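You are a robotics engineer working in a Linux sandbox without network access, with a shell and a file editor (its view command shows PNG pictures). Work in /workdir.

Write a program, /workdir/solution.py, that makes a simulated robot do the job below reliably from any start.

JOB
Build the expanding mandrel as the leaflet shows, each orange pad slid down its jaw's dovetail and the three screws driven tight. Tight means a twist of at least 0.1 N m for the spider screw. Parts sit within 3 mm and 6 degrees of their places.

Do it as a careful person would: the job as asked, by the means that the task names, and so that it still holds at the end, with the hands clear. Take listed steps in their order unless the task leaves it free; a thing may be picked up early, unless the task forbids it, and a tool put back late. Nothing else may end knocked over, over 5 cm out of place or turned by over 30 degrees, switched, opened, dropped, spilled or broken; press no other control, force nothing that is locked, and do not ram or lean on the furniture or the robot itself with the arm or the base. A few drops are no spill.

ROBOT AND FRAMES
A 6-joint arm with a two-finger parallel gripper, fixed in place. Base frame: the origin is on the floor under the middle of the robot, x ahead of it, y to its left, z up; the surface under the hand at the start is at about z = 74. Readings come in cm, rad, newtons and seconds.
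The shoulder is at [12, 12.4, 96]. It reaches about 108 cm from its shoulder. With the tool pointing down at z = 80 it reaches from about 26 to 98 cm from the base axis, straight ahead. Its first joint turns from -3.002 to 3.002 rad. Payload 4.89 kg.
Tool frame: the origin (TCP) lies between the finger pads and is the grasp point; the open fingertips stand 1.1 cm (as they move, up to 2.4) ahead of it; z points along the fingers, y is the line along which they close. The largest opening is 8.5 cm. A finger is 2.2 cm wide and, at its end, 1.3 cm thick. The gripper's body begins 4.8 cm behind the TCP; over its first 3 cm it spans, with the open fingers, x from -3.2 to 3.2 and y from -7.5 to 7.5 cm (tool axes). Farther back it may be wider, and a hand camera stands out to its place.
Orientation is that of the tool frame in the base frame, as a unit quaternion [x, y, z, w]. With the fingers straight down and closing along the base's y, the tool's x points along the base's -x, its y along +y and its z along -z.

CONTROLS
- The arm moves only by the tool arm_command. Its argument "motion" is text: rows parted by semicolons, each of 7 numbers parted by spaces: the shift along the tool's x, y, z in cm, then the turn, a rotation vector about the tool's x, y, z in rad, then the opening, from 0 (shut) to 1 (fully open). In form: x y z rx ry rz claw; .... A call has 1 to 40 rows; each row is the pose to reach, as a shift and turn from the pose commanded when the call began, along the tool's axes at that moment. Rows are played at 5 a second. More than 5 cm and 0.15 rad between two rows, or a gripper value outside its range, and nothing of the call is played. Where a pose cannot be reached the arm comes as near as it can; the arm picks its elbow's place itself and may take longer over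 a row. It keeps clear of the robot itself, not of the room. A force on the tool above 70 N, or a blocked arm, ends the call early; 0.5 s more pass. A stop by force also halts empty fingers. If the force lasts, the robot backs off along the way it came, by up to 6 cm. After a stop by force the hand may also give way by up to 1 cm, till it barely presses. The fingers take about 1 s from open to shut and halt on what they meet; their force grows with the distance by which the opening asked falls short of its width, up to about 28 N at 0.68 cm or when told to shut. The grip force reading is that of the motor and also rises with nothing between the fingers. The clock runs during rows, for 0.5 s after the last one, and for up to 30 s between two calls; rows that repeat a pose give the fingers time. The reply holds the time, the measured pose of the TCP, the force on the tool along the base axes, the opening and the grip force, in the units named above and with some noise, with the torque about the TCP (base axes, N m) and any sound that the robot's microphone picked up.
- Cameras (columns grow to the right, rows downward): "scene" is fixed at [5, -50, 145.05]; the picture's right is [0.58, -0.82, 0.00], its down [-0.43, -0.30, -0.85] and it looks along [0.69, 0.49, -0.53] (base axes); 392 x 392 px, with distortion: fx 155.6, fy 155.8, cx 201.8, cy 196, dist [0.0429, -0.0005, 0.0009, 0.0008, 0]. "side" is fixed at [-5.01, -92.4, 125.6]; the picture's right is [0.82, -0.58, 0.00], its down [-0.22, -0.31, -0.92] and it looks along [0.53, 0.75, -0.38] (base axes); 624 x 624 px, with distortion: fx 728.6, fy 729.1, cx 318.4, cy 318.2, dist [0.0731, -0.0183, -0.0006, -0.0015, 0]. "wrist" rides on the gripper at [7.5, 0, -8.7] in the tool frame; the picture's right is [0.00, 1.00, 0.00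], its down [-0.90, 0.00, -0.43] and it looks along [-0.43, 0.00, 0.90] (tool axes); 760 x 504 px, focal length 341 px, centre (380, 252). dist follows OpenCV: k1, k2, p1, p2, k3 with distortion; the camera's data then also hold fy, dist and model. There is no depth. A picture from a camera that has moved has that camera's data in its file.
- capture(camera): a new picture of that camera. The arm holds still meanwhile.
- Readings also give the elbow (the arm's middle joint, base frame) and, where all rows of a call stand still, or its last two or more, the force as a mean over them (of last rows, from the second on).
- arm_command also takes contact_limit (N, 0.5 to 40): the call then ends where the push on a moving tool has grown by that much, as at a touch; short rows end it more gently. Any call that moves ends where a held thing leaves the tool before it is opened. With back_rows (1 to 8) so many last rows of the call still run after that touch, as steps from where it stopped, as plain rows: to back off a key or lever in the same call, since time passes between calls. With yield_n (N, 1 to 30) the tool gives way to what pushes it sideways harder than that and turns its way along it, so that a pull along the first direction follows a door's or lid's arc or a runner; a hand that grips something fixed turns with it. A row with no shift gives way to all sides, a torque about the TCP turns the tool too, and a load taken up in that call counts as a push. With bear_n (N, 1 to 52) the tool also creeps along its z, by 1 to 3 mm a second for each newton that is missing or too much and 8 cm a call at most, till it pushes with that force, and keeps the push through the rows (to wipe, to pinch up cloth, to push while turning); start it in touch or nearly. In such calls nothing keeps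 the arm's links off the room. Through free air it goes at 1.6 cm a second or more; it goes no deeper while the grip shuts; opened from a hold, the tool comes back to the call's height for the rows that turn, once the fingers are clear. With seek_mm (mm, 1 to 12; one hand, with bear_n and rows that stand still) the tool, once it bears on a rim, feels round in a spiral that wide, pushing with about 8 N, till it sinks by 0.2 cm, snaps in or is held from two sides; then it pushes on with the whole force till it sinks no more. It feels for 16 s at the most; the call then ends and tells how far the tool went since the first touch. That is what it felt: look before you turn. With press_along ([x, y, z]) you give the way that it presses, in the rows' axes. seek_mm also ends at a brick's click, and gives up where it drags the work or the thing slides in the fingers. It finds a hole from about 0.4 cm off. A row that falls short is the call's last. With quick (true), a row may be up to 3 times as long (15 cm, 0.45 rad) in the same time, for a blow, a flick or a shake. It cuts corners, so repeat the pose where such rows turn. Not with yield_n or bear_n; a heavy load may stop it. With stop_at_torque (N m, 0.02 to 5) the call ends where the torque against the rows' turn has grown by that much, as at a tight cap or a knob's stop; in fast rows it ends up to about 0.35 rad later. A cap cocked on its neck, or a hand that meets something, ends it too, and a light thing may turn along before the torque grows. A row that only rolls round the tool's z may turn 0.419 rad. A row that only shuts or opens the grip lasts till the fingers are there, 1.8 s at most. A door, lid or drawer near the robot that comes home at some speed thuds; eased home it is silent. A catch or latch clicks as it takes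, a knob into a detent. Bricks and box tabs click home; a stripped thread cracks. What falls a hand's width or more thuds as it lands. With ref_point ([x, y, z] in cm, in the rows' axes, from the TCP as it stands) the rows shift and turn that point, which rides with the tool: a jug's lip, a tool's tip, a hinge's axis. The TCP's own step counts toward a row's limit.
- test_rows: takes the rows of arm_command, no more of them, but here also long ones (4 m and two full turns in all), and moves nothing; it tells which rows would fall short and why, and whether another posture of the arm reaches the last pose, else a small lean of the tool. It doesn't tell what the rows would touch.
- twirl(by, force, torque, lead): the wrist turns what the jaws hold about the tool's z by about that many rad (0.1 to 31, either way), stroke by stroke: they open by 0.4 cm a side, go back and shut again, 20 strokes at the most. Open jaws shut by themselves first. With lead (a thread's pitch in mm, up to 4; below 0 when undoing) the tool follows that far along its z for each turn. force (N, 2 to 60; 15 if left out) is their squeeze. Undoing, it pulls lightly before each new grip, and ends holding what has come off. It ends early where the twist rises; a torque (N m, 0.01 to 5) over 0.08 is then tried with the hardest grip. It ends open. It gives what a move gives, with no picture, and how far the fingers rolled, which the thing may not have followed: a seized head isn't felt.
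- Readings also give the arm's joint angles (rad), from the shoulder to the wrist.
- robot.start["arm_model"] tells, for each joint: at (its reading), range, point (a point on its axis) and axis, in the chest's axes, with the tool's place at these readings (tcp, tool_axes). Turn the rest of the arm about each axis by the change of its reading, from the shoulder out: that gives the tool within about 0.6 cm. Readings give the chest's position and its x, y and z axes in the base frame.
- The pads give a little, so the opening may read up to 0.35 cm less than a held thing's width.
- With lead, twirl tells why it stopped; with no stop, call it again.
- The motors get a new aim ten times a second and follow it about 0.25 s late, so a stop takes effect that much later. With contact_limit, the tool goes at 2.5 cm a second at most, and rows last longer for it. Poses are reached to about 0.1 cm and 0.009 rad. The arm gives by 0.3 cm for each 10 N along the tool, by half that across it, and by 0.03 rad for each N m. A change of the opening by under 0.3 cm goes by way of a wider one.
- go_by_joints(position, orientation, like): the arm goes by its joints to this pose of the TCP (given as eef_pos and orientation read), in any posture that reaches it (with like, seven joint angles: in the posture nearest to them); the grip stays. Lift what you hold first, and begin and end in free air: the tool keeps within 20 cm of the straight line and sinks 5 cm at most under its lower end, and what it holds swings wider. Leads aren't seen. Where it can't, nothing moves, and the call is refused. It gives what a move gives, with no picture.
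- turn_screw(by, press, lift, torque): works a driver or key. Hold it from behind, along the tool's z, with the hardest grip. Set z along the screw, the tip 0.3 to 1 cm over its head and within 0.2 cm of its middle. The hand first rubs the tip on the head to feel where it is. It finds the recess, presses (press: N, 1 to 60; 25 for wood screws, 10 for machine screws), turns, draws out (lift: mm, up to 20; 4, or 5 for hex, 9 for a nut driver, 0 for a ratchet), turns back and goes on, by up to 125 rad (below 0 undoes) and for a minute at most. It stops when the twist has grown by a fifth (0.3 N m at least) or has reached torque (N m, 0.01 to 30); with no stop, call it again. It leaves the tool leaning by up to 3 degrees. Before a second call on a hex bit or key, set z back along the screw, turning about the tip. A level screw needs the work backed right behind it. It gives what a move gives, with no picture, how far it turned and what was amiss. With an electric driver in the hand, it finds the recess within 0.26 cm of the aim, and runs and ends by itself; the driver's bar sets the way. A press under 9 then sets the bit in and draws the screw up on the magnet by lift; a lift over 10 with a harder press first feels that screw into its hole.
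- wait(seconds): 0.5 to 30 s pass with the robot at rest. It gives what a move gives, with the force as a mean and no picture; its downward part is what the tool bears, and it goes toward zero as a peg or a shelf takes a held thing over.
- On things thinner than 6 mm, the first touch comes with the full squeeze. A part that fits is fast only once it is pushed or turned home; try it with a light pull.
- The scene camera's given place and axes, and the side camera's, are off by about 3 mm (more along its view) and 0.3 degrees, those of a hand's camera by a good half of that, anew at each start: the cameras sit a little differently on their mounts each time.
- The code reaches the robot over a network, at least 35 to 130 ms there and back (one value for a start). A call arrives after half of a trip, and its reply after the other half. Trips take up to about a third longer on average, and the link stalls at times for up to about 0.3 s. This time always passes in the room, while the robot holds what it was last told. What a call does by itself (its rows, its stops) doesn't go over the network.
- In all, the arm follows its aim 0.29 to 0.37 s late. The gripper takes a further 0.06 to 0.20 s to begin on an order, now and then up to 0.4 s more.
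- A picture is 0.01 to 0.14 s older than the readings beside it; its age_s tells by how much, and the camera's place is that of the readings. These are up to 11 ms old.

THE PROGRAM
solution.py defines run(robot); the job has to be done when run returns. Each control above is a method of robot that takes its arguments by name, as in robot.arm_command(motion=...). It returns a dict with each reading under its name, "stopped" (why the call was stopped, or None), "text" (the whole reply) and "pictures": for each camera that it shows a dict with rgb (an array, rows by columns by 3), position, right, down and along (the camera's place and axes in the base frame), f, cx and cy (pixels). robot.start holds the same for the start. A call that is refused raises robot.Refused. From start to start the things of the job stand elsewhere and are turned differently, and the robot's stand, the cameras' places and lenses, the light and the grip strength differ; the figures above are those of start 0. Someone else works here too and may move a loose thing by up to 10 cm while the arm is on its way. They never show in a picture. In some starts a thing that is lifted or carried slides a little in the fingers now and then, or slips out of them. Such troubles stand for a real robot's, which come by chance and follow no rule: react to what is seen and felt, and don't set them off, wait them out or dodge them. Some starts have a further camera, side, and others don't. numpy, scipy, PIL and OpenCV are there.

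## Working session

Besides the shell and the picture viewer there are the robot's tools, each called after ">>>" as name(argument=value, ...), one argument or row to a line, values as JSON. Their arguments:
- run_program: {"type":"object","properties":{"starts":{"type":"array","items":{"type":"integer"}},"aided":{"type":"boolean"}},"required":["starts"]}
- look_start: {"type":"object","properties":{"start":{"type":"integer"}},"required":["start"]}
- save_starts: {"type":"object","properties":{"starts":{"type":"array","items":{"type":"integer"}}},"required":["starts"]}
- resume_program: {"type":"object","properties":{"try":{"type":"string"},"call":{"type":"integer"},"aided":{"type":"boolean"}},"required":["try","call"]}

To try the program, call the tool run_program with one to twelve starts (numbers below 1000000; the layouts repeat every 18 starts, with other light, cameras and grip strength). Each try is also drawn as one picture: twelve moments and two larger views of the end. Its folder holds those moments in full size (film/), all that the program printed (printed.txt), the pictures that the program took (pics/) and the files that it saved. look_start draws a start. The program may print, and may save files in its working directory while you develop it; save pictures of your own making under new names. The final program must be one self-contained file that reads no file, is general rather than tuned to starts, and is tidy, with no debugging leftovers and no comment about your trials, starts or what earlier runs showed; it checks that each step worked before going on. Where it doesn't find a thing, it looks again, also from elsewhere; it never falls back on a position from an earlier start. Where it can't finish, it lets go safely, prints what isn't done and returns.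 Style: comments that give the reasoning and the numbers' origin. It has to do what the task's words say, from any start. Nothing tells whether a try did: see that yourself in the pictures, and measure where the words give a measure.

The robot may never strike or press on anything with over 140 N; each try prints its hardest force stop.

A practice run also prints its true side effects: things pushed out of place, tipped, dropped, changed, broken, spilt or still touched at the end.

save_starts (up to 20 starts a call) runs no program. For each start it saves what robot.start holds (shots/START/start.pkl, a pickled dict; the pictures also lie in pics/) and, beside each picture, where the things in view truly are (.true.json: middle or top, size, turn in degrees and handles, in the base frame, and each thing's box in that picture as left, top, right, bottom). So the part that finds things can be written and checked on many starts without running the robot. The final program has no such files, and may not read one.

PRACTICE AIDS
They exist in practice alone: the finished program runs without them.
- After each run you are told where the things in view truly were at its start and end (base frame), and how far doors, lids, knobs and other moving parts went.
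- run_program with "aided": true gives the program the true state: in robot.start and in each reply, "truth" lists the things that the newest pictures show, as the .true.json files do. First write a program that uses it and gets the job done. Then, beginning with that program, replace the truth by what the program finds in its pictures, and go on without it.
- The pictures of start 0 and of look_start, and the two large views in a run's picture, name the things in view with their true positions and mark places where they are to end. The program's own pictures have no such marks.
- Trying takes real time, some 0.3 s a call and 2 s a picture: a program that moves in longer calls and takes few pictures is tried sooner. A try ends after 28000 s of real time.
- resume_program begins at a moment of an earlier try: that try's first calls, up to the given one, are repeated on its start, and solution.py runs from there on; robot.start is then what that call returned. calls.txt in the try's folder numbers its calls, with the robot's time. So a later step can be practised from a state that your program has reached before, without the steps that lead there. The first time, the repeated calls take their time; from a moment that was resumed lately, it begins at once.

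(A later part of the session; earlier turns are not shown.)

```bash
cd /workdir && sed -n 1,380p src/60_job.py
```

```text
# ---------------------------------------------------------------------------------------------
# The job
# ---------------------------------------------------------------------------------------------

SPRING_DROP = 0.8  # the spring is let go this high, or the gripper's palm would meet the spindle
# For each kind: how far over its seat it first meets anything, and how far over its seat it may
# be let go. Spring and cone slide down the spindle by themselves once they are well onto it.
SEATING = {'spring': (SPINDLE - PLATE - SPRING_DROP, 3.0), 'jaw': (RIM - PLATE, 0.25),
           'pad': (3.4, 1.7), 'cone': (6.3, 3.0), 'spider': (SPINDLE - POST, 0.3),
           'screw': (0.8, 0.3), 'driver': (HOLDER - 0.5, 1.5)}
# Shifts in a part's own x and y by which it feels for an opening; the fits have 0.1 cm of play.
NUDGES = np.array([(0, 0), (0.12, 0), (-0.12, 0), (0, 0.1), (0, -0.1),
                   (0.24, 0), (-0.24, 0), (0, 0.2), (0, -0.2)])
# Where the bit feels for a screw's recess, which takes it from within 0.18 cm.
PROBES = np.vstack([np.zeros(3), circle(0.15, 0, sides=4), np.zeros(3), circle(0.3, 0, sides=6)])
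PUSH = 8.0  # overcomes the friction of a sliding fit; from 10 N on a part tips in the fingers
PAD_OFFSET = 2.55  # from a jaw's middle to its pad's, with the groove clear of the rail's top
SCREW_SET, BIT_HOME = POST - 0.18, POST + EYE + 0.02  # a started screw's tip; the bit in a tight one
HEAD_TOP = 0.9  # how far over BIT_HOME the bit is when it rests on top of a started screw
TALLEST_PART = 4.3

# A picture of the base, with the tool's pose and opening and the parts that were then fitted.
Record = namedtuple('Record', 'picture tool opening fitted')


def seat(kind, place):
    """Where a part ends that is let go at a place."""
    return shifted(place, -SPRING_DROP * (kind == 'spring') * UP)


class Job:
    def __init__(self, robot):
        self.robot, self.arm, self.world = robot, Arm(robot), World()
        self.lens = robot.start['pictures']['wrist']
        self.mount = inverse(self.arm.tool) @ camera_pose(self.lens)
        self.mount_error, self.tint = np.zeros(6), None
        self.held = None  # the Grasp of what is in the hand
        self.driver_home = None  # the driver's pose in its block
        self.slack = [0, 1, 2]  # the posts whose screws are yet to be driven
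        self.records = []
        self.astray = 0  # how often yet to look on the base for a part that went astray

    # ---- Moving and looking -----------------------------------------------------------------

    def airspace(self):
        """Paths stay over the height of a part, as one may have been moved out of sight."""
        return Room(self.arm, self.world.things(), TABLE + TALLEST_PART)

    def hand(self):
        """The hand's opening, and what it holds."""
        return (self.arm.gap, self.held.held) if self.held else (self.arm.opening, None)

    def go(self, goal):
        """Travel to a pose. False, with no move, if there is no free path."""
        corners = self.airspace().route(self.arm.aim, goal, *self.hand())
        if corners is not None:
            self.arm.travel(corners)
        return corners is not None

    def hover(self, tool):
        return self.airspace().hover(tool, *self.hand())

    def withdraw(self):
        """Straight up, till the hand is clear of everything."""
        if self.airspace().clearance(self.arm.aim, *self.hand()) < 1:
            if not self.arm.rise(self.hover(self.arm.aim)[2, 3] - self.arm.aim[2, 3]):
                raise Stopped(self.arm.reply['stopped'] or 'out of reach')

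    def free_pixels(self, gap):
        hand = Thing('hand', pose(), shape=hand_shape(round(min(gap, FULLY_OPEN), 1)))
        return Camera(self.lens, self.mount).unhidden(hand)

    def picture(self):
        picture = self.robot.capture(camera='wrist')['pictures']['wrist']
        if self.tint is None:
            self.tint = find_bench(picture)[0]
        return View(picture, self.tint, self.free_pixels(self.arm.gap), self.mount_error)

    def look(self, points, reach, shun, but=()):
        """A picture of the points from about `reach` cm, and from another side than those shunned.

        The side that it takes is added to `shun`.
        """
        self.withdraw()
        room, things, free = self.airspace(), self.world.things(but), self.free_pixels(self.arm.gap)
        facing, options = tool_angles(self.arm.aim)[0], []
        for veer, pitch, farther in product(np.arange(-5, 7) * np.pi / 6, (0, 0.35, 0.7), (1, 1.3, 1.7)):
            camera = pose(axes=tool_axes(facing + veer, pitch)) @ self.mount
            ray = camera[:3, :3] @ unit(np.array([0, -0.12, 1]))  # a little over the fingers
            camera[:3, 3] = points.mean(0) - farther * reach * ray
            tool = camera @ inverse(self.mount)
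            if self.arm.posture(tool) is not None:
                seen = Camera(self.lens, camera, free).shows(points)
                seen[seen] = ~hidden(things, camera[:3, 3], points[seen])
                # A thing stands out best against the bare bench.
                backed = hidden(things, camera[:3, 3], 1.3 * points[seen] - 0.3 * camera[:3, 3])
                cost = (0.15 * abs(veer) + pitch + 1.5 * farther
                        - (4 * seen.sum() - 0.7 * backed.sum()) / len(points))
                cost += 2 * sum(abs(wrap(facing + veer - yaw)) < 1.3 for yaw in shun)
                options.append((cost, tool))
        for _, tool in sorted(options, key=lambda option: option[0]):
            if min(room.clearance(tool, gap) for gap in (0, 4, FULLY_OPEN)) > 1.2 and self.go(tool):
                shun.append(tool_angles(tool)[0])
                return self.picture()
        return None

    def look_at(self, thing, shun, farther=1.0):
        points = apply(thing.pose, thing.shape.skeleton)
        upper = points[points[:, 2] > thing.middle[2] - 0.5]
        reach = farther * max(21, 2.8 * thing.shape.radius)  # 21 cm: 16 px to the cm
        return self.look(upper[::len(upper) // 60 + 1], reach, shun, [thing])

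    def record(self, view):
        self.records.append(
            Record(view.picture, self.arm.aim, self.arm.opening, list(self.world.fitted)))

    # ---- Finding things ---------------------------------------------------------------------

    def scan(self, veer, bearing):
        """Pictures from high over the bench at a bearing, out to its left end and back to its right.

        The camera looks ahead, so the arm goes only where it has seen the bench go on.
        """
        arm, world, views = self.arm, self.world, []
        height, radii = TABLE + 44, np.arange(30, 121, 5.0)  # well over the driver and the leaflet
        arm.rise(height - arm.aim[2, 3])
        for side in (1, -1):
            for bearing in bearing + side * 0.45 * np.arange(7):
                line = np.array([arm.tool_at(bearing, r, TABLE, 0, 0)[:3, 3] for r in radii])
                bench = radii[on_map(world.inset, line) > 0]
                radius = np.clip(np.median(np.r_[bench, 66]), 48, 74)
                tool = arm.tool_at(bearing, radius, height, bearing - side * veer, -0.1)
                if views and (len(bench) < 5 or bench.min() > 80 or arm.posture(tool) is None):
                    bearing -= side * 0.45
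                    break
                arm.travel([tool])
                views.append(self.picture())
                world.map_bench(views[-1])
        return views

    def find_fixtures(self):
        """Find base, driver and leaflet, and calibrate the camera on the base."""
        world, views = self.world, []
        bearing = self.arm.stance(pose(find_bench(self.robot.start['pictures']['scene'])[1]))[0]
        finders = {'base': world.add_base, 'driver': world.add_holder, 'leaflet': world.add_leaflet}
        for veer in (1.7, 2.5, 1.0):
            views += self.scan(veer, bearing)
            if all(name in world.fixed or find(views) for name, find in finders.items()):
                break
        else:
            raise Failure(f'the {next(n for n in finders if n not in world.fixed)} is not to be seen')
        # From opposite sides an error of the mount shifts the base opposite ways.
        base, shun, close = world.fixed['base'], [], []
        for view in filter(None, (self.look_at(base, shun, far) for far in (1.0, 0.75, 1.0, 0.75))):
            close.append(view)
            self.record(view)
        plate, others = Thing('plate', base.pose), [world.fixed['driver']]
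        error = calibrate(close + views, plate, others, self.mount_error)
        base.pose = plate.pose
        world.turn_base(close)
        self.mount_error = calibrate(close + views, base, others, error)
        for view in close + self.measure_holder():
            world.see(view)

    def measure_holder(self):
        """Close pictures of the driver's block from two sides; the bit stands in its middle."""
        holder, driver, shun = self.world.fixed['holder'], self.world.fixed['driver'], []
        views = [view for view in (self.look_at(holder, shun, 1.2) for _ in range(2)) if view]
        others = self.world.things([holder])
        if not views or [fit(views, holder, reach, others) for reach in (2.0, 0.8)][-1] < 0.4:
            raise Failure("the driver's block can't be made out")
        driver.pose = shifted(holder.pose, 0.5 * UP)
        turn_driver(views, driver, 2)
        self.driver_home = driver.pose
        return views

    def search_bench(self, kinds, focus):
        """Look at the stretches not yet seen well, nearest the focus first, till none is missing."""
        world = self.world
        self.withdraw()
        self.arm.opening = FULLY_OPEN  # open fingers hide least
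        within = np.linalg.norm(CELLS[..., :2] - self.arm.shoulder[:2], axis=2) < 108
        nearness = np.exp(-np.linalg.norm(CELLS[..., :2] - focus[:2], axis=2) / 25)
        for sight, width in ((7.5, 2), (11, 1)):  # px to the cm, and the narrowest strip that counts
            shun = []
            for _ in range(30):
                if not set(kinds) & set(world.missing()):
                    return
                unseen = within & (world.inset > 1) & (world.sight < sight) & (world.room_left() > 0.8)
                worth = cv2.GaussianBlur(np.float32(opened(unseen, width)), (0, 0), 7) * nearness * unseen
                if worth.max() < 1e-3:
                    break
                away = np.linalg.norm(CELLS - CELLS.reshape(-1, 3)[worth.argmax()], axis=2)
                points = CELLS[unseen & (away < 140 / sight)] + UP
                view = self.look(points[::len(points) // 150 + 1], 0.72 * self.lens['f'] / sight, shun)
                if view is not None:
                    world.see(view)
                if view is None or len(shun) > 1 or world.sight[away == 0] >= sight:
                    world.sight[away < 3], shun = np.maximum(world.sight[away < 3], sight), []

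    def examine(self, thing):
        """Measure a loose thing from close by. False if it isn't there."""
        shun = []
        for farther in (1.0, 1.2, 1.0, 1.2):
            view, before, thing.sight = self.look_at(thing, shun, farther), thing.middle, 0.0
            if view is not None:
                self.world.see(view)
            # A part that is half hidden can seem to lie; that is believed if two sides agree.
            agreed = len(shun) > 1 and np.linalg.norm(thing.middle - before) < 0.5
            if thing not in self.world.loose or thing.sight > 0 and (agreed or not thing.rest):
                break
        else:
            self.world.loose.remove(thing)
        if thing not in self.world.loose:
            self.world.doubt(thing.middle, 15)  # a thing may be moved by 10 cm
        return thing in self.world.loose

    def choose(self, kind):
        """The next loose part of a kind, after a search if none is known.

        Those nearest the base go first, since the growing mandrel leaves them ever less room.
        """
        world, focus, base = self.world, self.arm.aim[:3, 3], self.world.fixed['base']
        for _ in range(2):
            if not any(thing.kind == kind for thing in world.loose):
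                self.search_bench([kind], focus)
            known = [thing for thing in world.loose if thing.kind == kind]
            if known:
                return min(known, key=lambda t: (t.tries, distance(t.pose, base.pose)))
            world.doubt(focus, 200)
        raise Failure(f'a {kind} is not to be found')

    def find_on_base(self, kind):
        """A part of this kind that lies on the base or on the fitted parts, if there is one."""
        world, evidence, shun = self.world, [], []
        base, others = world.fixed['base'], [world.fixed['base']] + world.fitted
        self.withdraw()
        for record in [r for r in self.records if set(r.fitted) <= set(world.fitted)][-6:]:
            self.arm.opening = record.opening
            if self.go(record.tool):
                view = self.picture()
                before = View(record.picture, self.tint, view.free, self.mount_error)
                newer = view.cover(set(world.fitted) - set(record.fitted), 0.3)
                evidence.append((view, changes(before, view) * ~newer))
        hull = evidence and Hull(kind, evidence, base, others)
        if not hull or hull.is_empty:
            return None
        guesses, self.arm.opening = hull.guesses(), FULLY_OPEN
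        world.fixed[kind] = guesses[0]  # the hand has to keep clear of it
        close = [view for view in (self.look_at(guesses[0], shun) for _ in range(3)) if view]
        del world.fixed[kind]
        thing = best_guess(close + [view for view, _ in evidence], guesses, others)
        # What lies on the bench beside the base is left to the search of the bench.
        if thing and np.linalg.norm((thing.middle - base.middle)[:2]) < PLATE_RADIUS + 2 and not any(
                np.linalg.norm(thing.middle - other.middle) < 1.5 for other in world.loose):
            return thing
        return None

    # ---- Taking and putting -----------------------------------------------------------------

    def is_in_place(self, thing):
        """A last look from over the thing: someone may have moved it meanwhile."""
        view, now = self.picture(), thing.at(thing.pose)
        evidence = self.world.evidence(view, thing.shape.colour, [thing])
        support = fit([view], now, 0.5, self.world.things([thing]))
        spot = PINCHES[thing.kind][0].spot
        return agreement(view, thing, evidence)[1] < 0.35 and (
            support < 0.5 or np.linalg.norm(apply(now.pose, spot) - apply(thing.pose, spot)) < 0.25)

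    def take(self, plan):
        """Grip a thing. False, with the hand empty and clear, if that fails."""
        arm, grasp = self.arm, plan.grasp
        arm.opening = grasp.opening
        if not self.go(self.hover(grasp.tool)) or (
                plan.thing in self.world.loose and not self.is_in_place(plan.thing)):
            return False
        arm.come_down(grasp.tool, 0.1)
        # The fingers centre the thing between them; along them it stays where it was.
        short = (inverse(arm.tool) @ grasp.tool)[:3, 3] * (1, 0, 1)
        if np.linalg.norm(short) > 0.3 or abs(arm.grip(0) - grasp.width) > 0.35:
            arm.grip(grasp.opening)
            self.withdraw()
            return False
        self.held = grasp._replace(width=arm.gap, held=grasp.held.at(shifted(grasp.held.pose, short)))
        self.world.remove(plan.thing)
        self.draw_clear()
        return True

    def draw_clear(self):
        """What reaches under the edge of the base's plate is drawn out before it is lifted."""
        arm, held, base = self.arm, self.held.held, self.world.fixed['base']
        points = apply(arm.tool @ held.pose, held.shape.skeleton) - base.pose[:3, 3]
        nearest = min(points * (1, 1, 0), key=np.linalg.norm)
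        under = PLATE_RADIUS + 0.2 - np.linalg.norm(nearest)
        if under > 0 and points[:, 2].min() < 1:
            arm.slide(shifted(arm.aim, under * unit(nearest) + 0.2 * UP), 0.15, PUSH)

    def check_grip(self):
        if self.arm.gap < self.held.width - 0.4:
            raise Stopped('the fingers are empty')

    def carry(self, place):
        """Bring what is held over a place, and return the tool's pose for that place."""
        goal = place @ inverse(self.held.held.pose)
        self.withdraw()
        arrived = self.go(self.hover(goal))
        self.check_grip()
        return goal if arrived else None

    def release(self, place):
        """Let go of what is held, now at that place, and lift the hand clear of it."""
        thing = self.held.held.at(place)
        self.arm.rise(0.05)  # takes the push off
        self.arm.grip(release_gap(self.held))
        self.held = None
        self.world.add(thing)
        self.withdraw()
        return thing

    def insert(self, place):
        """Lower what is held into its place by feel. How far over its seat it ends, or None."""
        arm, held = self.arm, self.held.held
        entry, slack = SEATING[held.kind]
        goal = self.carry(place)
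        if goal is None:
            return None
        arm.come_down(shifted(goal, (entry + 0.3) * UP), point=held.pose[:3, 3])
        for count, nudge in enumerate(NUDGES * (2.5 if held.kind == 'driver' else 1)):  # its tip is 18 cm from the grip
            aim = shifted(goal, place[:3, :2] @ nudge)
            if any(nudge):
                arm.rise(goal[2, 3] + entry + 0.15 - arm.aim[2, 3])
                arm.slide(shifted(aim, (arm.aim[2, 3] - aim[2, 3]) * UP), 0.15, TOUCH)
            # A long fit is only pushed on once a light touch has found its mouth.
            if entry < 1:
                arm.slide(shifted(aim, -0.4 * UP), 0.1, TOUCH)
            elif arm.slide(shifted(aim, (entry - 0.45) * UP), 0.1, TOUCH):
                arm.slide(shifted(aim, -0.4 * UP), 0.15, PUSH)
            self.check_grip()
            # A jaw that stays short under the rim's top, nudged every way, has slid in the fingers.
            if arm.tool[2, 3] - goal[2, 3] < (0.54 if held.kind == 'jaw' and count > 3 else slack):
                return arm.tool[2, 3] - goal[2, 3]
        return None

    def press_home(self, pad):
        """Push a pad down with the shut fingertips. True if its top is then where it should be."""
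        arm = self.arm
        top = apply(pad.pose, (0.3, 0, 3.4 + tip_depth(0)))
        goal = pose(top, tool_axes(tool_angles(arm.aim)[0]))
        arm.opening = 0.0
        if not self.go(self.hover(shifted(goal, 1.5 * UP))):
            return False
        arm.grip(0)
        arm.slide(shifted(goal, -0.4 * UP), 0.15, PUSH)
        return abs(arm.tool[2, 3] - goal[2, 3]) < 0.25

    @staticmethod
    def ways_to_lie(thing):
        """How to put a thing down, best first: upright, or half of the way there, or as it is."""
        if thing.kind == 'driver':
            return [1]  # it can't stand on its bit
        return dict.fromkeys([0, 3, 4, 1, 2, thing.rest] if thing.pose[2, 2] < -0.7 else [0, thing.rest])

    def spots(self, kind, rest, near):
        """Poses, in one way of lying, at a few free spots that the arm reaches with ease."""
        world, shape = self.world, SHAPES[kind]
        radius = np.linalg.norm(CELLS[..., :2] - self.arm.shoulder[:2], axis=2)
        room = np.minimum(world.room_left(), world.inset) * world.bare
        cost = np.linalg.norm(CELLS - near, axis=2) + 10 * np.maximum(shape.radius + 6 - room, 0)
        cost[(room < 3) | (radius < 50) | (radius > 80)] = np.inf
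        # To stand a lying thing up, the hand leans toward its top: it needs room and reach there.
        points, places = np.vstack([shape.skeleton, 8 * UP, 16 * UP]), []
        while len(places) < 36 and np.isfinite(cost.min()):
            spot = CELLS.reshape(-1, 3)[cost.argmin()]
            cost[np.linalg.norm(CELLS - spot, axis=2) < 10] = np.inf
            for place in (frame @ shape.rests[rest] for frame in spins(pose(spot), 12)):
                under = apply(place, points)
                if on_map(room, under).min() > 2 and on_map(radius, under)[-1] < 82:
                    places.append(place)
        return places
```

```bash
cd /workdir && sed -n 381,700p src/60_job.py; cat src/dev.py
```

```text
    def set_down(self, place=None):
        """Put what is held on the bench, at the given place or a free one."""
        arm, held = self.arm, self.held.held
        for _ in range(3):
            for rest in self.ways_to_lie(held.at(self.held.tool @ held.pose)):
                if place is None:
                    place = best_place(Room(arm, self.world.things()), self.held._replace(tool=arm.aim),
                                       self.spots(held.kind, rest, arm.aim[:3, 3]), AMPLE)
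            if place is None:
                break
            goal = self.carry(place)
            if goal is not None and arm.slide(shifted(goal, 1.4 * UP), 0.35, TOUCH):
                arm.slide(shifted(goal, -0.6 * UP), 0.12, TOUCH)
                self.check_grip()
                return self.release(place)
            # An early touch: something stands there unseen.
            self.world.bare[np.linalg.norm(CELLS - place[:3, 3], axis=2) < 7] = False
            place = None
        raise Failure(f'there is nowhere to put the {held.kind} down')

    # ---- The leaflet's steps ----------------------------------------------------------------

    def places(self, kind):
        """The poses that are still open to a part of this kind."""
        base = self.world.fixed['base'].pose
        places = {
            'spring': spins(base @ level(0, 0, PLATE + SPRING_DROP), 12),
            'jaw': [frame @ level(JAW_RADIUS, 0, PLATE) for frame in spins(base @ level(0, 0, 0, np.pi / 6), 6)],
            'pad': [jaw.pose @ level(PAD_OFFSET, 0, LEDGE) for jaw in self.world.fitted if jaw.kind == 'jaw'],
            'cone': spins(base @ level(0, 0, SPINDLE - SEATING['cone'][0]), 12),
            'spider': spins(base @ level(0, 0, POST), 3),
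            'screw': [place for frame in spins(base, 3)
                      for place in spins(frame @ level(POST_RADIUS, 0, SCREW_SET), 24)],
        }[kind]
        return [place for place in places if not any(
            thing.kind == kind and distance(thing.pose, place) < 2 for thing in self.world.fitted)]

    def plan_aside(self, thing, but=()):
        """A plan to put a thing on a free spot, as if the things in `but` were not there."""
        is_driver, things = thing.kind == 'driver', self.world.things(but)
        drawn = [[self.drawn_driver()]] * is_driver
        plans = (plan_move(self.arm, things, thing, [self.spots(thing.kind, rest, thing.middle)] + drawn,
                           is_driver, AMPLE) for rest in self.ways_to_lie(thing))
        return next(filter(None, plans), None)

    def plan_detour(self, thing):
        """For a part that can't go straight to its place: put it, or what is in its way, aside."""
        world, plan = self.world, self.plan_aside(thing)
        parts = [other for other in world.loose if other.kind in PARTS and other is not thing]
        for movable in (parts, parts + [t for t in world.fixed.values() if t.kind == 'driver']):
            wish = None if plan else self.plan_aside(thing, movable)
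            for other in movable if wish else ():
                room = Room(self.arm, [other], 0).way_down(wish.grasp.tool, wish.grasp.opening, AMPLE)
                if room < AMPLE and not plan and (other not in parts or self.examine(other)):
                    plan = self.plan_aside(other)
        return plan

    def confirm(self, thing):
        """Check in a picture that a part sits within the task's 3 mm and 6 degrees of its place."""
        shun, others = [], self.world.things([thing])
        # The spider has to do better, or the screws won't pass through its eyes.
        angle = 0.03 if thing.kind == 'spider' else np.radians(6) if thing.shape.spin else np.inf
        # A part in its place shows over 0.7 of its edges, the small screw over 0.55.
        least = 0.5 if thing.kind == 'screw' else 0.62
        for _ in range(3):
            view, seen = self.look_at(thing, shun), thing.at(thing.pose)
            if view is not None and fit([view], seen, 0.5, others) > least and (
                    distance(seen.pose, thing.pose) < 0.3
                    and angle_between(seen.pose, thing.pose) < angle):
                thing.pose = seen.pose
                self.record(view)
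                return True
        return False

    def accept(self, thing, is_home):
        """Count a part as fitted if it is seen in its place. A pad may need a push first."""
        self.world.fitted.append(thing)
        accepted = False
        try:
            accepted = (is_home or self.press_home(thing)) and self.confirm(thing)
        finally:
            if not accepted:
                self.give_up(thing)
        return accepted

    def give_up(self, thing):
        """A part is not in its place after all: it may lie on the base, or on the bench round it."""
        self.world.fitted.remove(thing)
        self.world.doubt(thing.middle, 25)
        self.astray = 4

    def clear_base(self, kind):
        """Take a stray part off the base, unless it has dropped into a place of its own."""
        world, thing = self.world, self.find_on_base(kind)
        tries = self.astray - 1 if thing else 0
        for place in self.places(kind) if thing else ():
            seated = Thing(kind, seat(kind, place))
            off = (thing.middle - seated.middle) * (1, 1, kind != 'pad')  # a pad may stick on its rail
            if np.linalg.norm(off) < 0.4 and np.hypot(*thing.pose[2, :2]) * thing.shape.radius < 0.3:
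                if self.accept(seated, kind != 'pad'):
                    thing, tries = None, 0
                break
        self.astray = tries
        if thing is not None:
            world.fixed[kind] = thing
            try:
                plan = self.plan_aside(thing)
                if plan is not None and self.take(plan):
                    self.set_down(plan.places[0])
                    self.astray = 0
            finally:
                world.fixed.pop(kind, None)

    def try_part(self, kind):
        """One try at fitting a part of this kind."""
        if self.astray:
            return self.clear_base(kind)
        world, thing = self.world, self.choose(kind)
        thing.tries += 1
        if not self.examine(thing):
            return False
        # A screw can be righted on its way; any other part is first stood up and measured again.
        plan = None if thing.rest and kind != 'screw' else plan_move(
            self.arm, world.things(), thing, [self.places(kind)], True)
        if plan is None:
            if thing.tries > 1:  # the others have had their turn, and may have left more room
                plan = self.plan_detour(thing)
                if plan is not None and self.take(plan):
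                    self.set_down(plan.places[0])
            return False
        if not self.take(plan):
            return False
        height = self.insert(plan.places[0])
        if height is None:
            self.set_down()  # it may have slid in the fingers; a new grip puts that right
            return False
        thing = self.release(seat(kind, plan.places[0]))
        world.loose.remove(thing)
        return self.accept(thing, kind != 'pad' or height < 0.2)

    def recover(self):
        """After a move has ended early: note what is lost, get clear, and put down what is held."""
        lost = self.held and self.arm.grip(0) < self.held.width - 0.4 and self.held.held.kind
        if lost:
            self.held = None
            self.world.doubt(self.arm.tool[:3, 3], 30)
        if lost == 'driver':
            self.find_driver()
        elif lost:
            self.astray = 4
        self.withdraw()
        if self.held and self.held.held.kind == 'driver':
            self.return_driver()
        elif self.held:
            self.set_down()

    def persist(self, step, is_done, tries, trouble):
        """Repeat a step, with a recovery from each mishap, till its aim is reached."""
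        mishap = False
        for _ in range(tries):
            try:
                if mishap:
                    self.recover()
                    mishap = False
                if is_done():
                    return
                step()
            except Stopped:
                mishap = True
        if mishap or not is_done():
            raise Failure(trouble)

    def fit_parts(self):
        for kind, count in PARTS.items():
            self.persist(lambda: self.try_part(kind),
                         lambda: [thing.kind for thing in self.world.fitted].count(kind) == count,
                         10 + 4 * count, f'a {kind} would not go into its place')

    # ---- The driver -------------------------------------------------------------------------

    def drawn_driver(self):
        """A place that, with the 6 cm of any way down, has the bit clear of the block."""
        return shifted(self.driver_home, 3 * UP)

    def find_driver(self):
        """A driver that slips out early drops back into its block; if not, it counts as missing."""
        world, driver = self.world, Thing('driver', self.driver_home)
        world.add(driver)
        self.arm.grip(FULLY_OPEN)
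        view = self.look_at(driver, [])
        if view is None or agreement(view, driver, world.evidence(view, 'yellow', [driver]))[0] < 0.3:
            world.remove(driver)

    def return_driver(self):
        if self.insert(self.driver_home) is None:
            self.set_down()
        else:
            self.release(self.driver_home)

    def stand_driver(self):
        """Bring a driver that lies on the bench back into its block."""
        driver = self.choose('driver')
        if self.examine(driver):
            choices = [[self.driver_home], [self.drawn_driver()]]
            plan = plan_move(self.arm, self.world.things(), driver, choices, True)
            if plan is not None and self.take(plan):
                self.return_driver()

    def find_recess(self, goal):
        """Touch a screw's head, too lightly to start the driver, till the bit is in the recess.

        The recess is 0.15 to 0.3 cm deep. If the first touch isn't at the height that is due,
        the highest one stands for the head's top: the driver may have slid in the grip.
        """
        arm, tip, heights = self.arm, self.held.held.pose[:3, 3], []
        for probe in (*PROBES, *PROBES):
            aim = shifted(goal, probe)
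            arm.come_down(shifted(aim, 1.8 * UP), point=tip)
            is_empty = arm.slide(shifted(aim, -0.4 * UP), 0.08, 2.0)
            self.check_grip()
            height = (apply(arm.tool, tip) - apply(goal, tip))[2]
            if not is_empty and 0.11 < max(heights, default=HEAD_TOP) - height < 0.36:
                return True
            heights.append(height)
            arm.rise(goal[2, 3] + 2.4 - arm.aim[2, 3])
            if is_empty:
                self.give_up(min((thing for thing in self.world.fitted if thing.kind == 'screw'),
                                 key=lambda screw: distance(screw.pose, goal @ pose(tip))))
                break
        return False

    def drive(self, place):
        """Run one screw home. The driver starts when it is pushed on with more than 6 N."""
        arm, goal = self.arm, self.carry(place)
        for _ in range(3):
            if goal is None or not self.find_recess(goal):
                break
            # A screw runs 0.6 cm to its seat; a twist that comes sooner would be a jam.
            home = max(goal[2, 3] + 0.3, arm.tool[2, 3] - 0.45)
            for _ in range(2):
                # The stop is set at twice the 0.1 N m that the task asks for.
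                twisted = arm.drive(apply(arm.tool @ self.held.held.pose, np.zeros(3)), 14, 0.2)
                if twisted and goal[2, 3] - 0.4 < arm.tool[2, 3] < home:
                    return True
            arm.rise(goal[2, 3] + 3 - arm.aim[2, 3])
        return False

    def use_driver(self):
        """One try at driving the slack screws, from the block and back: it centres the bit."""
        world, posts = self.world, list(self.slack)
        self.fit_parts()  # the bit may have found a screw missing
        if 'driver' not in world.fixed:
            return self.stand_driver()
        frames = spins(world.fixed['base'].pose, 3)
        choices = [spins(frames[k] @ level(POST_RADIUS, 0, BIT_HOME), 12) for k in posts]
        plan = plan_move(self.arm, world.things(), world.fixed['driver'],
                         choices + [[self.drawn_driver()]], True)
        if plan is None or not self.take(plan):
            self.measure_holder()
            return
        for post, place in zip(posts, plan.places):
            if self.drive(place):
                self.slack.remove(post)
        self.return_driver()

    def build(self):
        self.find_fixtures()
        self.search_bench(PARTS, self.world.fixed['base'].middle)
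        self.fit_parts()
        self.persist(self.use_driver, lambda: not self.slack and 'driver' in self.world.fixed,
                     10, 'the screws would not all be driven, and the driver put back')

    def finish(self):
        """Put down what is still held, and leave the hand open high over the work."""
        self.recover()
        bearing, radius, _, yaw, _ = self.arm.stance(self.arm.aim)
        if self.go(self.arm.tool_at(bearing, min(radius, 55), TABLE + 34, yaw, 0)):
            self.arm.grip(FULLY_OPEN)


def run(robot):
    job = Job(robot)
    for step in (job.build, job.finish):
        try:
            step()
        except (Failure, Stopped, robot.Refused) as trouble:
            print('Stopped:', trouble)
    fitted = [thing.kind for thing in job.world.fitted]
    left = [f'{count - fitted.count(kind)} {kind}(s) not fitted' for kind, count in PARTS.items()
            if fitted.count(kind) < count]
    if job.slack:
        left.append(f'{len(job.slack)} screw(s) not tight')
    if job.driver_home is not None and 'driver' not in job.world.fixed:
        left.append('the driver is not in its block')
    print('Not done: ' + ', '.join(left) if left else 'The mandrel is built and its screws are tight.')


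# ======================= DEV HOOKS (not in the final program) =======================
import pickle as _pk, time as _tm, traceback as _tb
np.set_printoptions(suppress=True, precision=2, linewidth=200)
_LOG = open('log.txt', 'w'); _S = {'n': 0, 'depth': 0, 'job': None, 'truth': None}
def _log(*a):
    j = _S['job']; print('%5.0f' % (j.arm.reply['t'] if j else 0), ' ' * _S['depth'], *a, file=_LOG, flush=True)
def _yaw(p): return np.degrees(np.arctan2(p[1, 0], p[0, 0]))
def _fmt(x):
    if isinstance(x, Thing): return '<%s %s y%.1f r%d s%.0f>' % (x.kind, x.pose[:3, 3], _yaw(x.pose), x.rest, x.sight)
    if isinstance(x, Plan): return 'Plan(%s cost%.1f open%.1f pitch%.1f)' % (x.thing.kind, x.grasp.cost, x.grasp.opening, tool_angles(x.grasp.tool)[1])
    if isinstance(x, np.ndarray) and x.shape == (4, 4): return '%s' % x[:3, 3]
    if isinstance(x, View): return 'pic%d' % x.n
    if isinstance(x, (bool, np.bool_, str, float, int, type(None))): return '%.2f' % x if isinstance(x, float) else str(x)
    return '.'
def _wrap(cls, name, before=True):
    f = getattr(cls, name)
    def g(self, *a, **k):
        if before: _log('>', name, *map(_fmt, a))
        _S['depth'] += 1
        try: r = f(self, *a, **k)
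        finally: _S['depth'] -= 1
        _log('<', name, *([] if before else map(_fmt, a)), '=', _fmt(r)); return r
    setattr(cls, name, g)
for _n in ('try_part', 'search_bench', 'plan_detour', 'set_down', 'recover', 'drive', 'stand_driver', 'find_driver', 'clear_base', 'find_on_base'): _wrap(Job, _n)
for _n in ('examine', 'take', 'is_in_place', 'insert', 'confirm', 'press_home', 'find_recess'): _wrap(Job, _n, False)
def _state(w): return {'fixed': [(k, t.pose.copy()) for k, t in w.fixed.items()], 'fitted': [(t.kind, t.pose.copy()) for t in w.fitted],
                       'loose': [(t.kind, t.pose.copy(), t.rest, t.sight) for t in w.loose], 'bare': np.packbits(w.bare)}
def _picture(self):
    r = self.robot.capture(camera='wrist'); p = r['pictures']['wrist']; _S['n'] += 1; _S['truth'] = r.get('truth')
    if self.tint is None: self.tint = find_bench(p)[0]; _log('tint', self.tint)
    _pk.dump({'picture': dict(p, rgb=cv2.imencode('.png', p['rgb'])[1]), 'truth': r.get('truth'), 'gap': self.arm.gap, 'tool': self.arm.tool, 'error': self.mount_error, 'tint': self.tint, 'world': _state(self.world),
              'held': self.held and (self.held.held.kind, self.held.held.pose)}, open('p%03d.pkl' % _S['n'], 'wb'))
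    v = View(p, self.tint, self.free_pixels(self.arm.gap), self.mount_error); v.n = _S['n']; _log('pic', v.n, self.arm.tool[:3, 3], np.array(tool_angles(self.arm.tool))); return v
Job.picture = _picture
_play = Arm.play
_LIMIT = 2400
def _p(self, poses, **o):
    if self.reply['t'] - self.robot.start['t'] > _LIMIT: raise RuntimeError('dev time limit')
    r = _play(self, poses, **o); rep = self.reply
    extra = [l for l in rep['text'].split('\n') if 'reach' in l or 'sound' in l or 'heard' in l]
    if not r or extra: _log('stop', self.tool[:3, 3], 'goal', poses[-1][:3, 3], rep['contact_force'], 'gap', self.gap, (rep['stopped'] or '')[:(22 if "row's line" in (rep['stopped'] or '') else 150)], extra or '')
    return r
Arm.play = _p
_drive = Arm.drive
def _d(self, *a):
    r = _drive(self, *a); _log('drove', self.tool[:3, 3], self.reply['contact_force'], self.reply['ft_torque'], self.reply['stopped'], [l for l in self.reply['text'].split('\n') if 'sound' in l or 'heard' in l]); return r
Arm.drive = _d
_see = World.see
def _s(self, view):
    old = {id(t): _fmt(t) for t in self.loose}; t0 = _tm.process_time(); _see(self, view); new = {id(t): _fmt(t) for t in self.loose}
    _log('see %.1fs' % (_tm.process_time() - t0), *['+' + s for k, s in new.items() if k not in old], *['-' + s for k, s in old.items() if k not in new])
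World.see = _s
_fit = fit
def fit(view, thing, *a, **k):
    import sys
    p = thing.pose; r = _fit(view, thing, *a, **k); who = sys._getframe(1).f_code.co_name
    if who not in ('search', '<listcomp>', 'see_in_hand'): _log('fit', who, _fmt(thing), 'moved', thing.pose[:3, 3] - p[:3, 3], '%.1fdeg' % np.degrees(angle_between(p, thing.pose)), 'sup %.2f' % r)
    return r
_bg = best_guess
def best_guess(v, g, o):
    t0 = _tm.process_time(); r = _bg(v, g, o); _log('guess', len(v), len(g), _fmt(r), r and r.middle, r and 'tilt %.0f' % np.degrees(np.arccos(r.pose[2, 2])), '%.0fs' % (_tm.process_time() - t0),
        [(t['centre'], t['tilt'], t['yaw']) for t in _S['truth'] or [] if np.linalg.norm(np.array(t['centre']) - g[0].middle) < 4]); return r
_pm = plan_move
def plan_move(arm, things, thing, *a):
    t0 = _tm.process_time(); r = _pm(arm, things, thing, *a); _log('plan', _fmt(thing), _fmt(r), '%.1fs' % (_tm.process_time() - t0)); return r
_ff = Job.find_fixtures
def _f(self):
    _ff(self); _log('fixtures', self.mount_error * (1, 1, 1, 1e3, 1e3, 1e3), *map(_fmt, self.world.fixed.values()))
Job.find_fixtures = _f
_route = Room.route
def _r(self, *a):
    t0 = _tm.process_time(); r = _route(self, *a); dt = _tm.process_time() - t0
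    if r is None or dt > 1.5: _log('route', a[0][:3, 3], a[1][:3, 3], r and len(r), '%.1fs' % dt)
    return r
Room.route = _r
_init = Job.__init__
def _i(self, robot): _init(self, robot); _S['job'] = self
Job.__init__ = _i
_run = run
def run(robot):
    try: _run(robot)
    except Exception: _log(_tb.format_exc()); print(_tb.format_exc()[-600:])
    j = _S['job']; _log('end cpu %.0f' % _tm.process_time(), j.mount_error * (1, 1, 1, 1e3, 1e3, 1e3), *map(_fmt, j.world.things())); _LOG.close()
```

```bash
cd /workdir && cat build.sh && ls runs | tail -12 && awk '$1>=1150 && $1<=1480' runs/032_start116/log.txt | cut -c1-200 | tail -90
```

```text
#!/bin/sh
cd /workdir; cat src/[0-8]*.py > solution.py; [ "$1" = dev ] && cat src/dev.py >> solution.py; python3 -c "import ast;ast.parse(open('solution.py').read())"; wc -l solution.py
031_start73
031_start74
032_start108
032_start109
032_start110
032_start111
032_start112
032_start113
032_start115
032_start116
032_start118
032_start122
 1151    stop [ 58.83  35.47 103.22] goal [ 58.78  35.51 102.02] [-0.6, 0.0, -2.1] gap 4.2 stopped in row 16: the 
 1165    stop [ 58.46  35.79 103.21] goal [ 58.62  35.8  102.02] [0.2, -0.4, -2.8] gap 4.2 stopped in row 16: the 
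 1176    stop [ 58.17  35.8  103.19] goal [ 58.29  35.8  102.02] [-0.2, -0.5, -3.7] gap 4.2 stopped in row 15: the 
 1185    stop [ 58.16  35.63 102.61] goal [ 58.13  35.51 102.02] [0.3, 0.0, -2.6] gap 4.2 stopped in row 22: the 
 1195    stop [ 58.22  35.33 102.61] goal [ 58.29  35.23 102.02] [-1.1, -0.1, -3.2] gap 4.2 stopped in row 22: the 
 1203    stop [ 58.61  35.29 103.23] goal [ 58.62  35.23 102.02] [-0.1, 0.7, -3.6] gap 4.2 stopped in row 16: the 
 1211    stop [ 58.39  35.48 103.21] goal [ 58.46  35.51 102.02] [-0.1, 0.2, -3.4] gap 4.2 stopped in row 15: the 
 1224    stop [ 58.65  35.65 103.22] goal [ 58.64  35.51 102.02] [-1.2, 0.3, -2.3] gap 4.2 stopped in row 16: the 
 1232    stop [ 58.45  35.59 103.22] goal [ 58.46  35.69 102.02] [0.6, 0.9, -3.6] gap 4.2 stopped in row 16: the 
 1243    stop [ 58.26  35.57 103.22] goal [ 58.27  35.51 102.02] [0.3, 0.0, -3.7] gap 4.2 stopped in row 15: the 
 1254    stop [ 58.47  35.37 103.2 ] goal [ 58.46  35.33 102.02] [0.5, 1.4, -3.1] gap 4.2 stopped in row 16: the 
 1262    stop [ 58.53  35.65 103.23] goal [ 58.46  35.51 102.02] [-0.9, -0.2, -2.6] gap 4.2 stopped in row 17: the 
 1273    stop [ 58.76  35.6  103.22] goal [ 58.78  35.51 102.02] [0.6, -0.6, -2.3] gap 4.2 stopped in row 15: the 
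 1286    stop [ 58.76  35.7  103.21] goal [ 58.62  35.8  102.02] [0.2, 0.6, -3.7] gap 4.2 stopped in row 16: the 
 1301    stop [ 58.21  35.75 102.78] goal [ 58.29  35.8  102.02] [-1.2, 0.5, -3.2] gap 4.2 stopped in row 22: the 
 1313    stop [ 58.01  35.59 102.62] goal [ 58.13  35.51 102.02] [-0.2, -0.1, -2.2] gap 4.2 stopped in row 24: the 
 1323    stop [ 58.13  35.23 102.61] goal [ 58.29  35.23 102.02] [0.8, -0.2, -3.3] gap 4.2 stopped in row 23: the 
 1334    stop [ 58.68  35.1  103.21] goal [ 58.62  35.23 102.02] [0.1, -0.3, -2.6] gap 4.2 stopped in row 14: the 
 1335   < find_recess [ 58.46  35.51 102.42] = False
 1335  < drive = False
 1360  < insert [85.79 24.52 74.5 ] = -0.09
 1366  plan <driver [85.79 24.52 74.5 ] y45.2 r0 s0> Plan(driver cost0.0 open5.5 pitch0.0) 0.1s
 1380  < take Plan(driver cost0.0 open5.5 pitch0.0) = True
 1380  > drive [58.48 35.54 83.1 ]
 1400    stop [ 58.57  35.5  103.15] goal [ 58.5   35.55 102.08] [0.6, -0.7, -3.0] gap 4.19 stopped in row 17: the 
 1400   < find_recess [ 58.5   35.55 102.48] = True
 1406   drove [ 58.51  35.55 102.5 ] [0.4, 0.4, -0.9] [0.03, -0.07, 0.03] stopped in row 26: the torque grew by the amount asked; the commanded pose is now the measured one []
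 1406  < drive = True
 1433   stop [86.01 24.61 93.79] goal [85.81 24.53 93.48] [0.0, 0.7, -1.2] gap 4.19 stopped in row 5: the  
 1433  < insert [85.79 24.52 74.5 ] = -0.09
 1438  > recover
 1438  < recover = None
 1443  end cpu 121 [ 0.01  0.09 -0.11 -0.96  1.54 -0.55] <base [60.31 28.78 74.  ] y-134.9 r0 s0> <holder [85.79 24.52 74.  ] y45.2 r0 s2> <leaflet [84.03 52.57 74.  ] y45.0 r0 s0> <wall [84.03 52.57 
```

```bash
cd /workdir && cat tmp/t12.py && cat tmp/t1.py && cat tmp/inject.py && cat tmp/mkshort.sh && cat tmp/sm.sh
```

```text
exec(open('t1.py').read())
import re
def pics(run,t0,t1): return [int(l.split()[2]) for l in open(glob.glob(f'/workdir/runs/{run}/log.txt')[0]) if ' pic ' in l and t0<=float(l.split()[0])<=t1]
class FakeRobot:
    start=pickle.load(open('/workdir/shots/0/start.pkl','rb'))
def J(v):
    j=Job(FakeRobot); j.world=Wd(v); j.arm.aim=j.arm.tool=v.d['tool']; j.arm.gap=j.arm.opening=v.d['gap']; j.driver_home='holder' in j.world.fixed and shifted(j.world.fixed['holder'].pose,.5*UP); return j
import sys,time,glob; sys.path.insert(0,'/workdir/tmp')
from u import L,sheet,pic
import pickle
src=''.join(open(f).read() for f in sorted(glob.glob('/workdir/src/[0-8]*.py'))); t0=time.time(); exec(compile(src,'sol','exec'))
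np.set_printoptions(suppress=True,precision=3,linewidth=200)
H0=np.array([-.048,.157,.33,.0035,-.001,.0015])
MOUNT=pose((7.5,0,-8.75),np.column_stack([(0,1,0),(-.9028,0,-.4301),(-.4301,0,.9028)]))
_F={}
def mkview(p,err=np.zeros(6),gap=8.5,tint=None):
    if gap not in _F: _F[gap]=Camera(p,MOUNT).unhidden(Thing('hand',pose(),shape=hand_shape(gap)))
    return View(p,find_bench(p)[0] if tint is None else tint,_F[gap],err)
def draw(v,things,X=None,half=None,size=400,others=(),mask=False):
    rgb=v.rgb.copy()
    if mask: rgb[~v.free]=rgb[~v.free]*.7+(0,0,70)
    if X is None: s=1; o=np.zeros(2); im=np.ascontiguousarray(rgb.clip(0,255).astype('u1'))
    else:
        u=v.project(np.array(X,float)); half*=v.scale(np.array(X,float)); s=size/(2*half); o=u-half
        im=cv2.warpAffine(rgb,np.array([[s,0,(.5-o[0])*s-.5],[0,s,(.5-o[1])*s-.5]]),(size,size),flags=cv2.INTER_CUBIC).clip(0,255).astype('u1')
    for t in things:
        P,n,sure=seen_edges(v,t,others)
        for q,k in zip((v.project(P)-o)*s-.5,sure): cv2.circle(im,(int(q[0]*16),int(q[1]*16)),18 if s>1 else 9,(0,255,0) if k else (255,0,255),-1,cv2.LINE_AA,4)
        if X is None and len(P) and t.kind in ('screw','strip','cone'): cv2.putText(im,t.kind+str(t.rest),tuple(int(a) for a in v.project(t.middle)+8),0,.4,(255,255,0))
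    return im
def yawof(t): return np.degrees(np.arctan2(t.pose[1,0],t.pose[0,0]))
def kindof(n): return [k for k in ('screw','jaw','pad','spider','cone','spring') if k in n][0]
def compare(w,T):
    out=[]; used=[]; E=[]
    for t in T:
        k=kindof(t['name']); c=np.array(t['centre'][:2]); C=[x for x in w.loose if x.kind==k]
        m=min(C,key=lambda x:np.linalg.norm(x.pose[:2,3]-c),default=None); d=np.linalg.norm(m.pose[:2,3]-c) if m else 99
        if d>2.5: out.append(f'MISS {k} {c}'); continue
        used.append(m)
        dy=abs(np.degrees(wrap(np.radians(yawof(m)-t['yaw'])))) if k in('jaw','pad') else 0
        if k!='spider': E.append((d,dy))
        if k!='spider' and (d>.35 or dy>5) or (m.rest>0)!=(t['tilt']>20): out.append(f'BAD {k} {c} d{d:.2f} y{dy:.0f} rest{m.rest} tilt{t["tilt"]}')
    out+=[f'extra {x.kind} {x.pose[:2,3].round(1)} r{x.rest} s{x.sight:.0f}' for x in w.loose if x not in used and x.kind!='strip']
    return np.median(E,0).round(2),out
def P(run,n,err=None):
    d=pickle.load(open(glob.glob(f'/workdir/runs/{run}/p{n:03d}.pkl')[0],'rb')); p=d['picture']; p['rgb']=cv2.imdecode(p['rgb'],1)
    v=mkview(p,d['error'] if err is None else err,round(min(d["gap"],8.5),1),d.get("tint")); v.d=d; return v
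def Wd(v):
    s=v.d['world']; w=World(); w.fixed={k:Thing(k,p) for k,p in s['fixed']}; w.fitted=[Thing(k,p) for k,p in s['fitted']]
    for k,p,r,si in s['loose']: t=Thing(k,p); t.sight=si; w.loose.append(t)
    w.bare=np.unpackbits(s['bare'])[:261*261].reshape(261,261)>0; w.map_bench(v); return w

# dev only: let go of carried things at random, to exercise the recovery
_RATE = 0.25
_rng = None
_take = Job.take
def _t(self, plan):
    global _rng
    if _rng is None: _rng = np.random.default_rng(int(abs(self.robot.start['eef_pos'][0] * 1000)))
    r = _take(self, plan); _S['slip'] = None
    if r and _rng.random() < _RATE and _S.setdefault('slips', 0) < 5: _S['slip'] = self.arm.reply['t'] + _rng.uniform(0.8, 5.5)
    return r
Job.take = _t
_p2 = Arm.play
def _pi(self, poses, **o):
    j = _S['job']
    if _S.get('slip') and j.held and not o:
        k = max(0, int((_S['slip'] - self.reply['t'] - 0.3) * 5))
        if k < len(poses):
            poses = poses[:k + 5]; poses += poses[-1:] * (k + 5 - len(poses)); rows = self._rows(poses).split('; '); w = min(1, (j.held.width + 1.2) / FULLY_OPEN)
            rows = [r if i < k else r.rsplit(' ', 1)[0] + ' %.3f' % w for i, r in enumerate(rows)]
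            self._read(self.robot.arm_command(motion='; '.join(rows))); self.aim = self.tool; _S['slip'] = None; _S['slips'] += 1
            _log('stop', self.tool[:3, 3], 'INJECTED left the tool', j.held.held.kind); self.reply['stopped'] = 'injected'; return False
    if o: _S['slip'] = None
    return _p2(self, poses, **o)
Arm.play = _pi
#!/bin/sh
# mkshort.sh test.py "kinds" : dev build that fits only these kinds, then runs test(j, robot)
cd /workdir; ./build.sh dev; cat >> solution.py <<EOT

def run(robot):
    global PARTS
    j = Job(robot); full = dict(PARTS)
    try:
        j.find_fixtures(); j.search_bench(PARTS, j.world.fixed['base'].middle)
        PARTS = {k: n for k, n in full.items() if k in '$2'.split()}; j.fit_parts(); PARTS = full
        _log('TEST'); test(j, robot)
    except Exception: _log(_tb.format_exc()); print(_tb.format_exc()[-500:])
    _log('end', *map(_fmt, j.world.fixed.values())); _LOG.close()
EOT
cat $1 >> solution.py
#!/bin/sh
# usage: sm.sh 022_start4 -> troubles in the log
grep -E 'left the tool|(examine|take|confirm|press_home|drive|is_in_place).*= False|insert.*= None|has_slid = True|Trace|Error|heard|set_down =|route.*None|plan <.* None|blocked|reach' /workdir/runs/$1/log.txt | sed -E 's/ +/ /g; s/stopped in row [0-9]+: //; s/; the commanded pose is now the measured one//' | cut -c1-${2:-110}
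```

```bash
cd /workdir && awk '$1>=1040 && $1<=1150' runs/032_start116/log.txt | cut -c1-150 | tail -40; grep -h -A0 -E 'stop .*goal .*gap 4\.[12]' runs/032_start116/log.txt | head -3; for r in runs/032_*; do echo $r $(grep -c 'find_recess' $r/log.txt) $(awk '/> drive/{f=1} /< drive/{printf "%d ", n; n=0; f=0} f&&/ stop /{n++}' $r/log.txt); done
```

```text
 1040    stop [ 67.09  26.96 103.3 ] goal [ 67.05  26.96 102.02] [0.3, -0.5, -2.5] gap 4.2 stopped in row 16: the 
 1054    stop [ 67.13  27.16 103.08] goal [ 67.23  26.96 102.02] [0.2, 0.9, -2.3] gap 4.2 stopped in row 17: the 
 1054   < find_recess [ 67.05  26.96 102.42] = True
 1059   drove [ 67.28  27.05 102.31] [0.6, 0.7, -2.7] [0.07, -0.05, 0.01] stopped in row 25: the torque grew by the amount asked; the commanded pose i
 1059  < drive = True
 1059  > drive [58.48 35.54 83.1 ]
 1076    stop [ 58.41  35.42 103.22] goal [ 58.46  35.51 102.02] [0.3, 0.2, -2.2] gap 4.2 stopped in row 16: the 
 1089    stop [ 58.68  35.74 103.16] goal [ 58.64  35.51 102.02] [0.1, 0.3, -2.6] gap 4.2 stopped in row 16: the 
 1103    stop [ 58.46  35.63 103.21] goal [ 58.46  35.69 102.02] [-1.3, -1.0, -3.7] gap 4.2 stopped in row 16: the 
 1116    stop [ 58.23  35.49 103.21] goal [ 58.27  35.51 102.02] [0.3, 0.3, -2.2] gap 4.2 stopped in row 17: the 
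 1130    stop [ 58.5   35.31 103.24] goal [ 58.46  35.33 102.02] [0.7, -1.0, -2.4] gap 4.2 stopped in row 17: the 
 1140    stop [ 58.5   35.6  103.21] goal [ 58.46  35.51 102.02] [0.7, 0.6, -2.5] gap 4.2 stopped in row 15: the 
  459    stop [58.04 20.36 81.23] goal [57.99 20.27 80.8 ] [1.5, -0.2, 0.6] gap 4.19 stopped in row 24: the 
--
  522    stop [54.06 34.95 81.18] goal [54.02 35.01 80.77] [0.9, 0.2, 1.2] gap 4.2 stopped in row 24: the 
runs/032_start108 3 4 5 2
runs/032_start109 3 1 1 1
runs/032_start110 3 1 1 2
runs/032_start111 3 1 1 3
runs/032_start112 3 1 1 1
runs/032_start113 3 1 1 1
runs/032_start115 3 1 1 1
runs/032_start116 4 2 2 24 1
runs/032_start118 3 1 1 1
runs/032_start122 3 1 1 1
```

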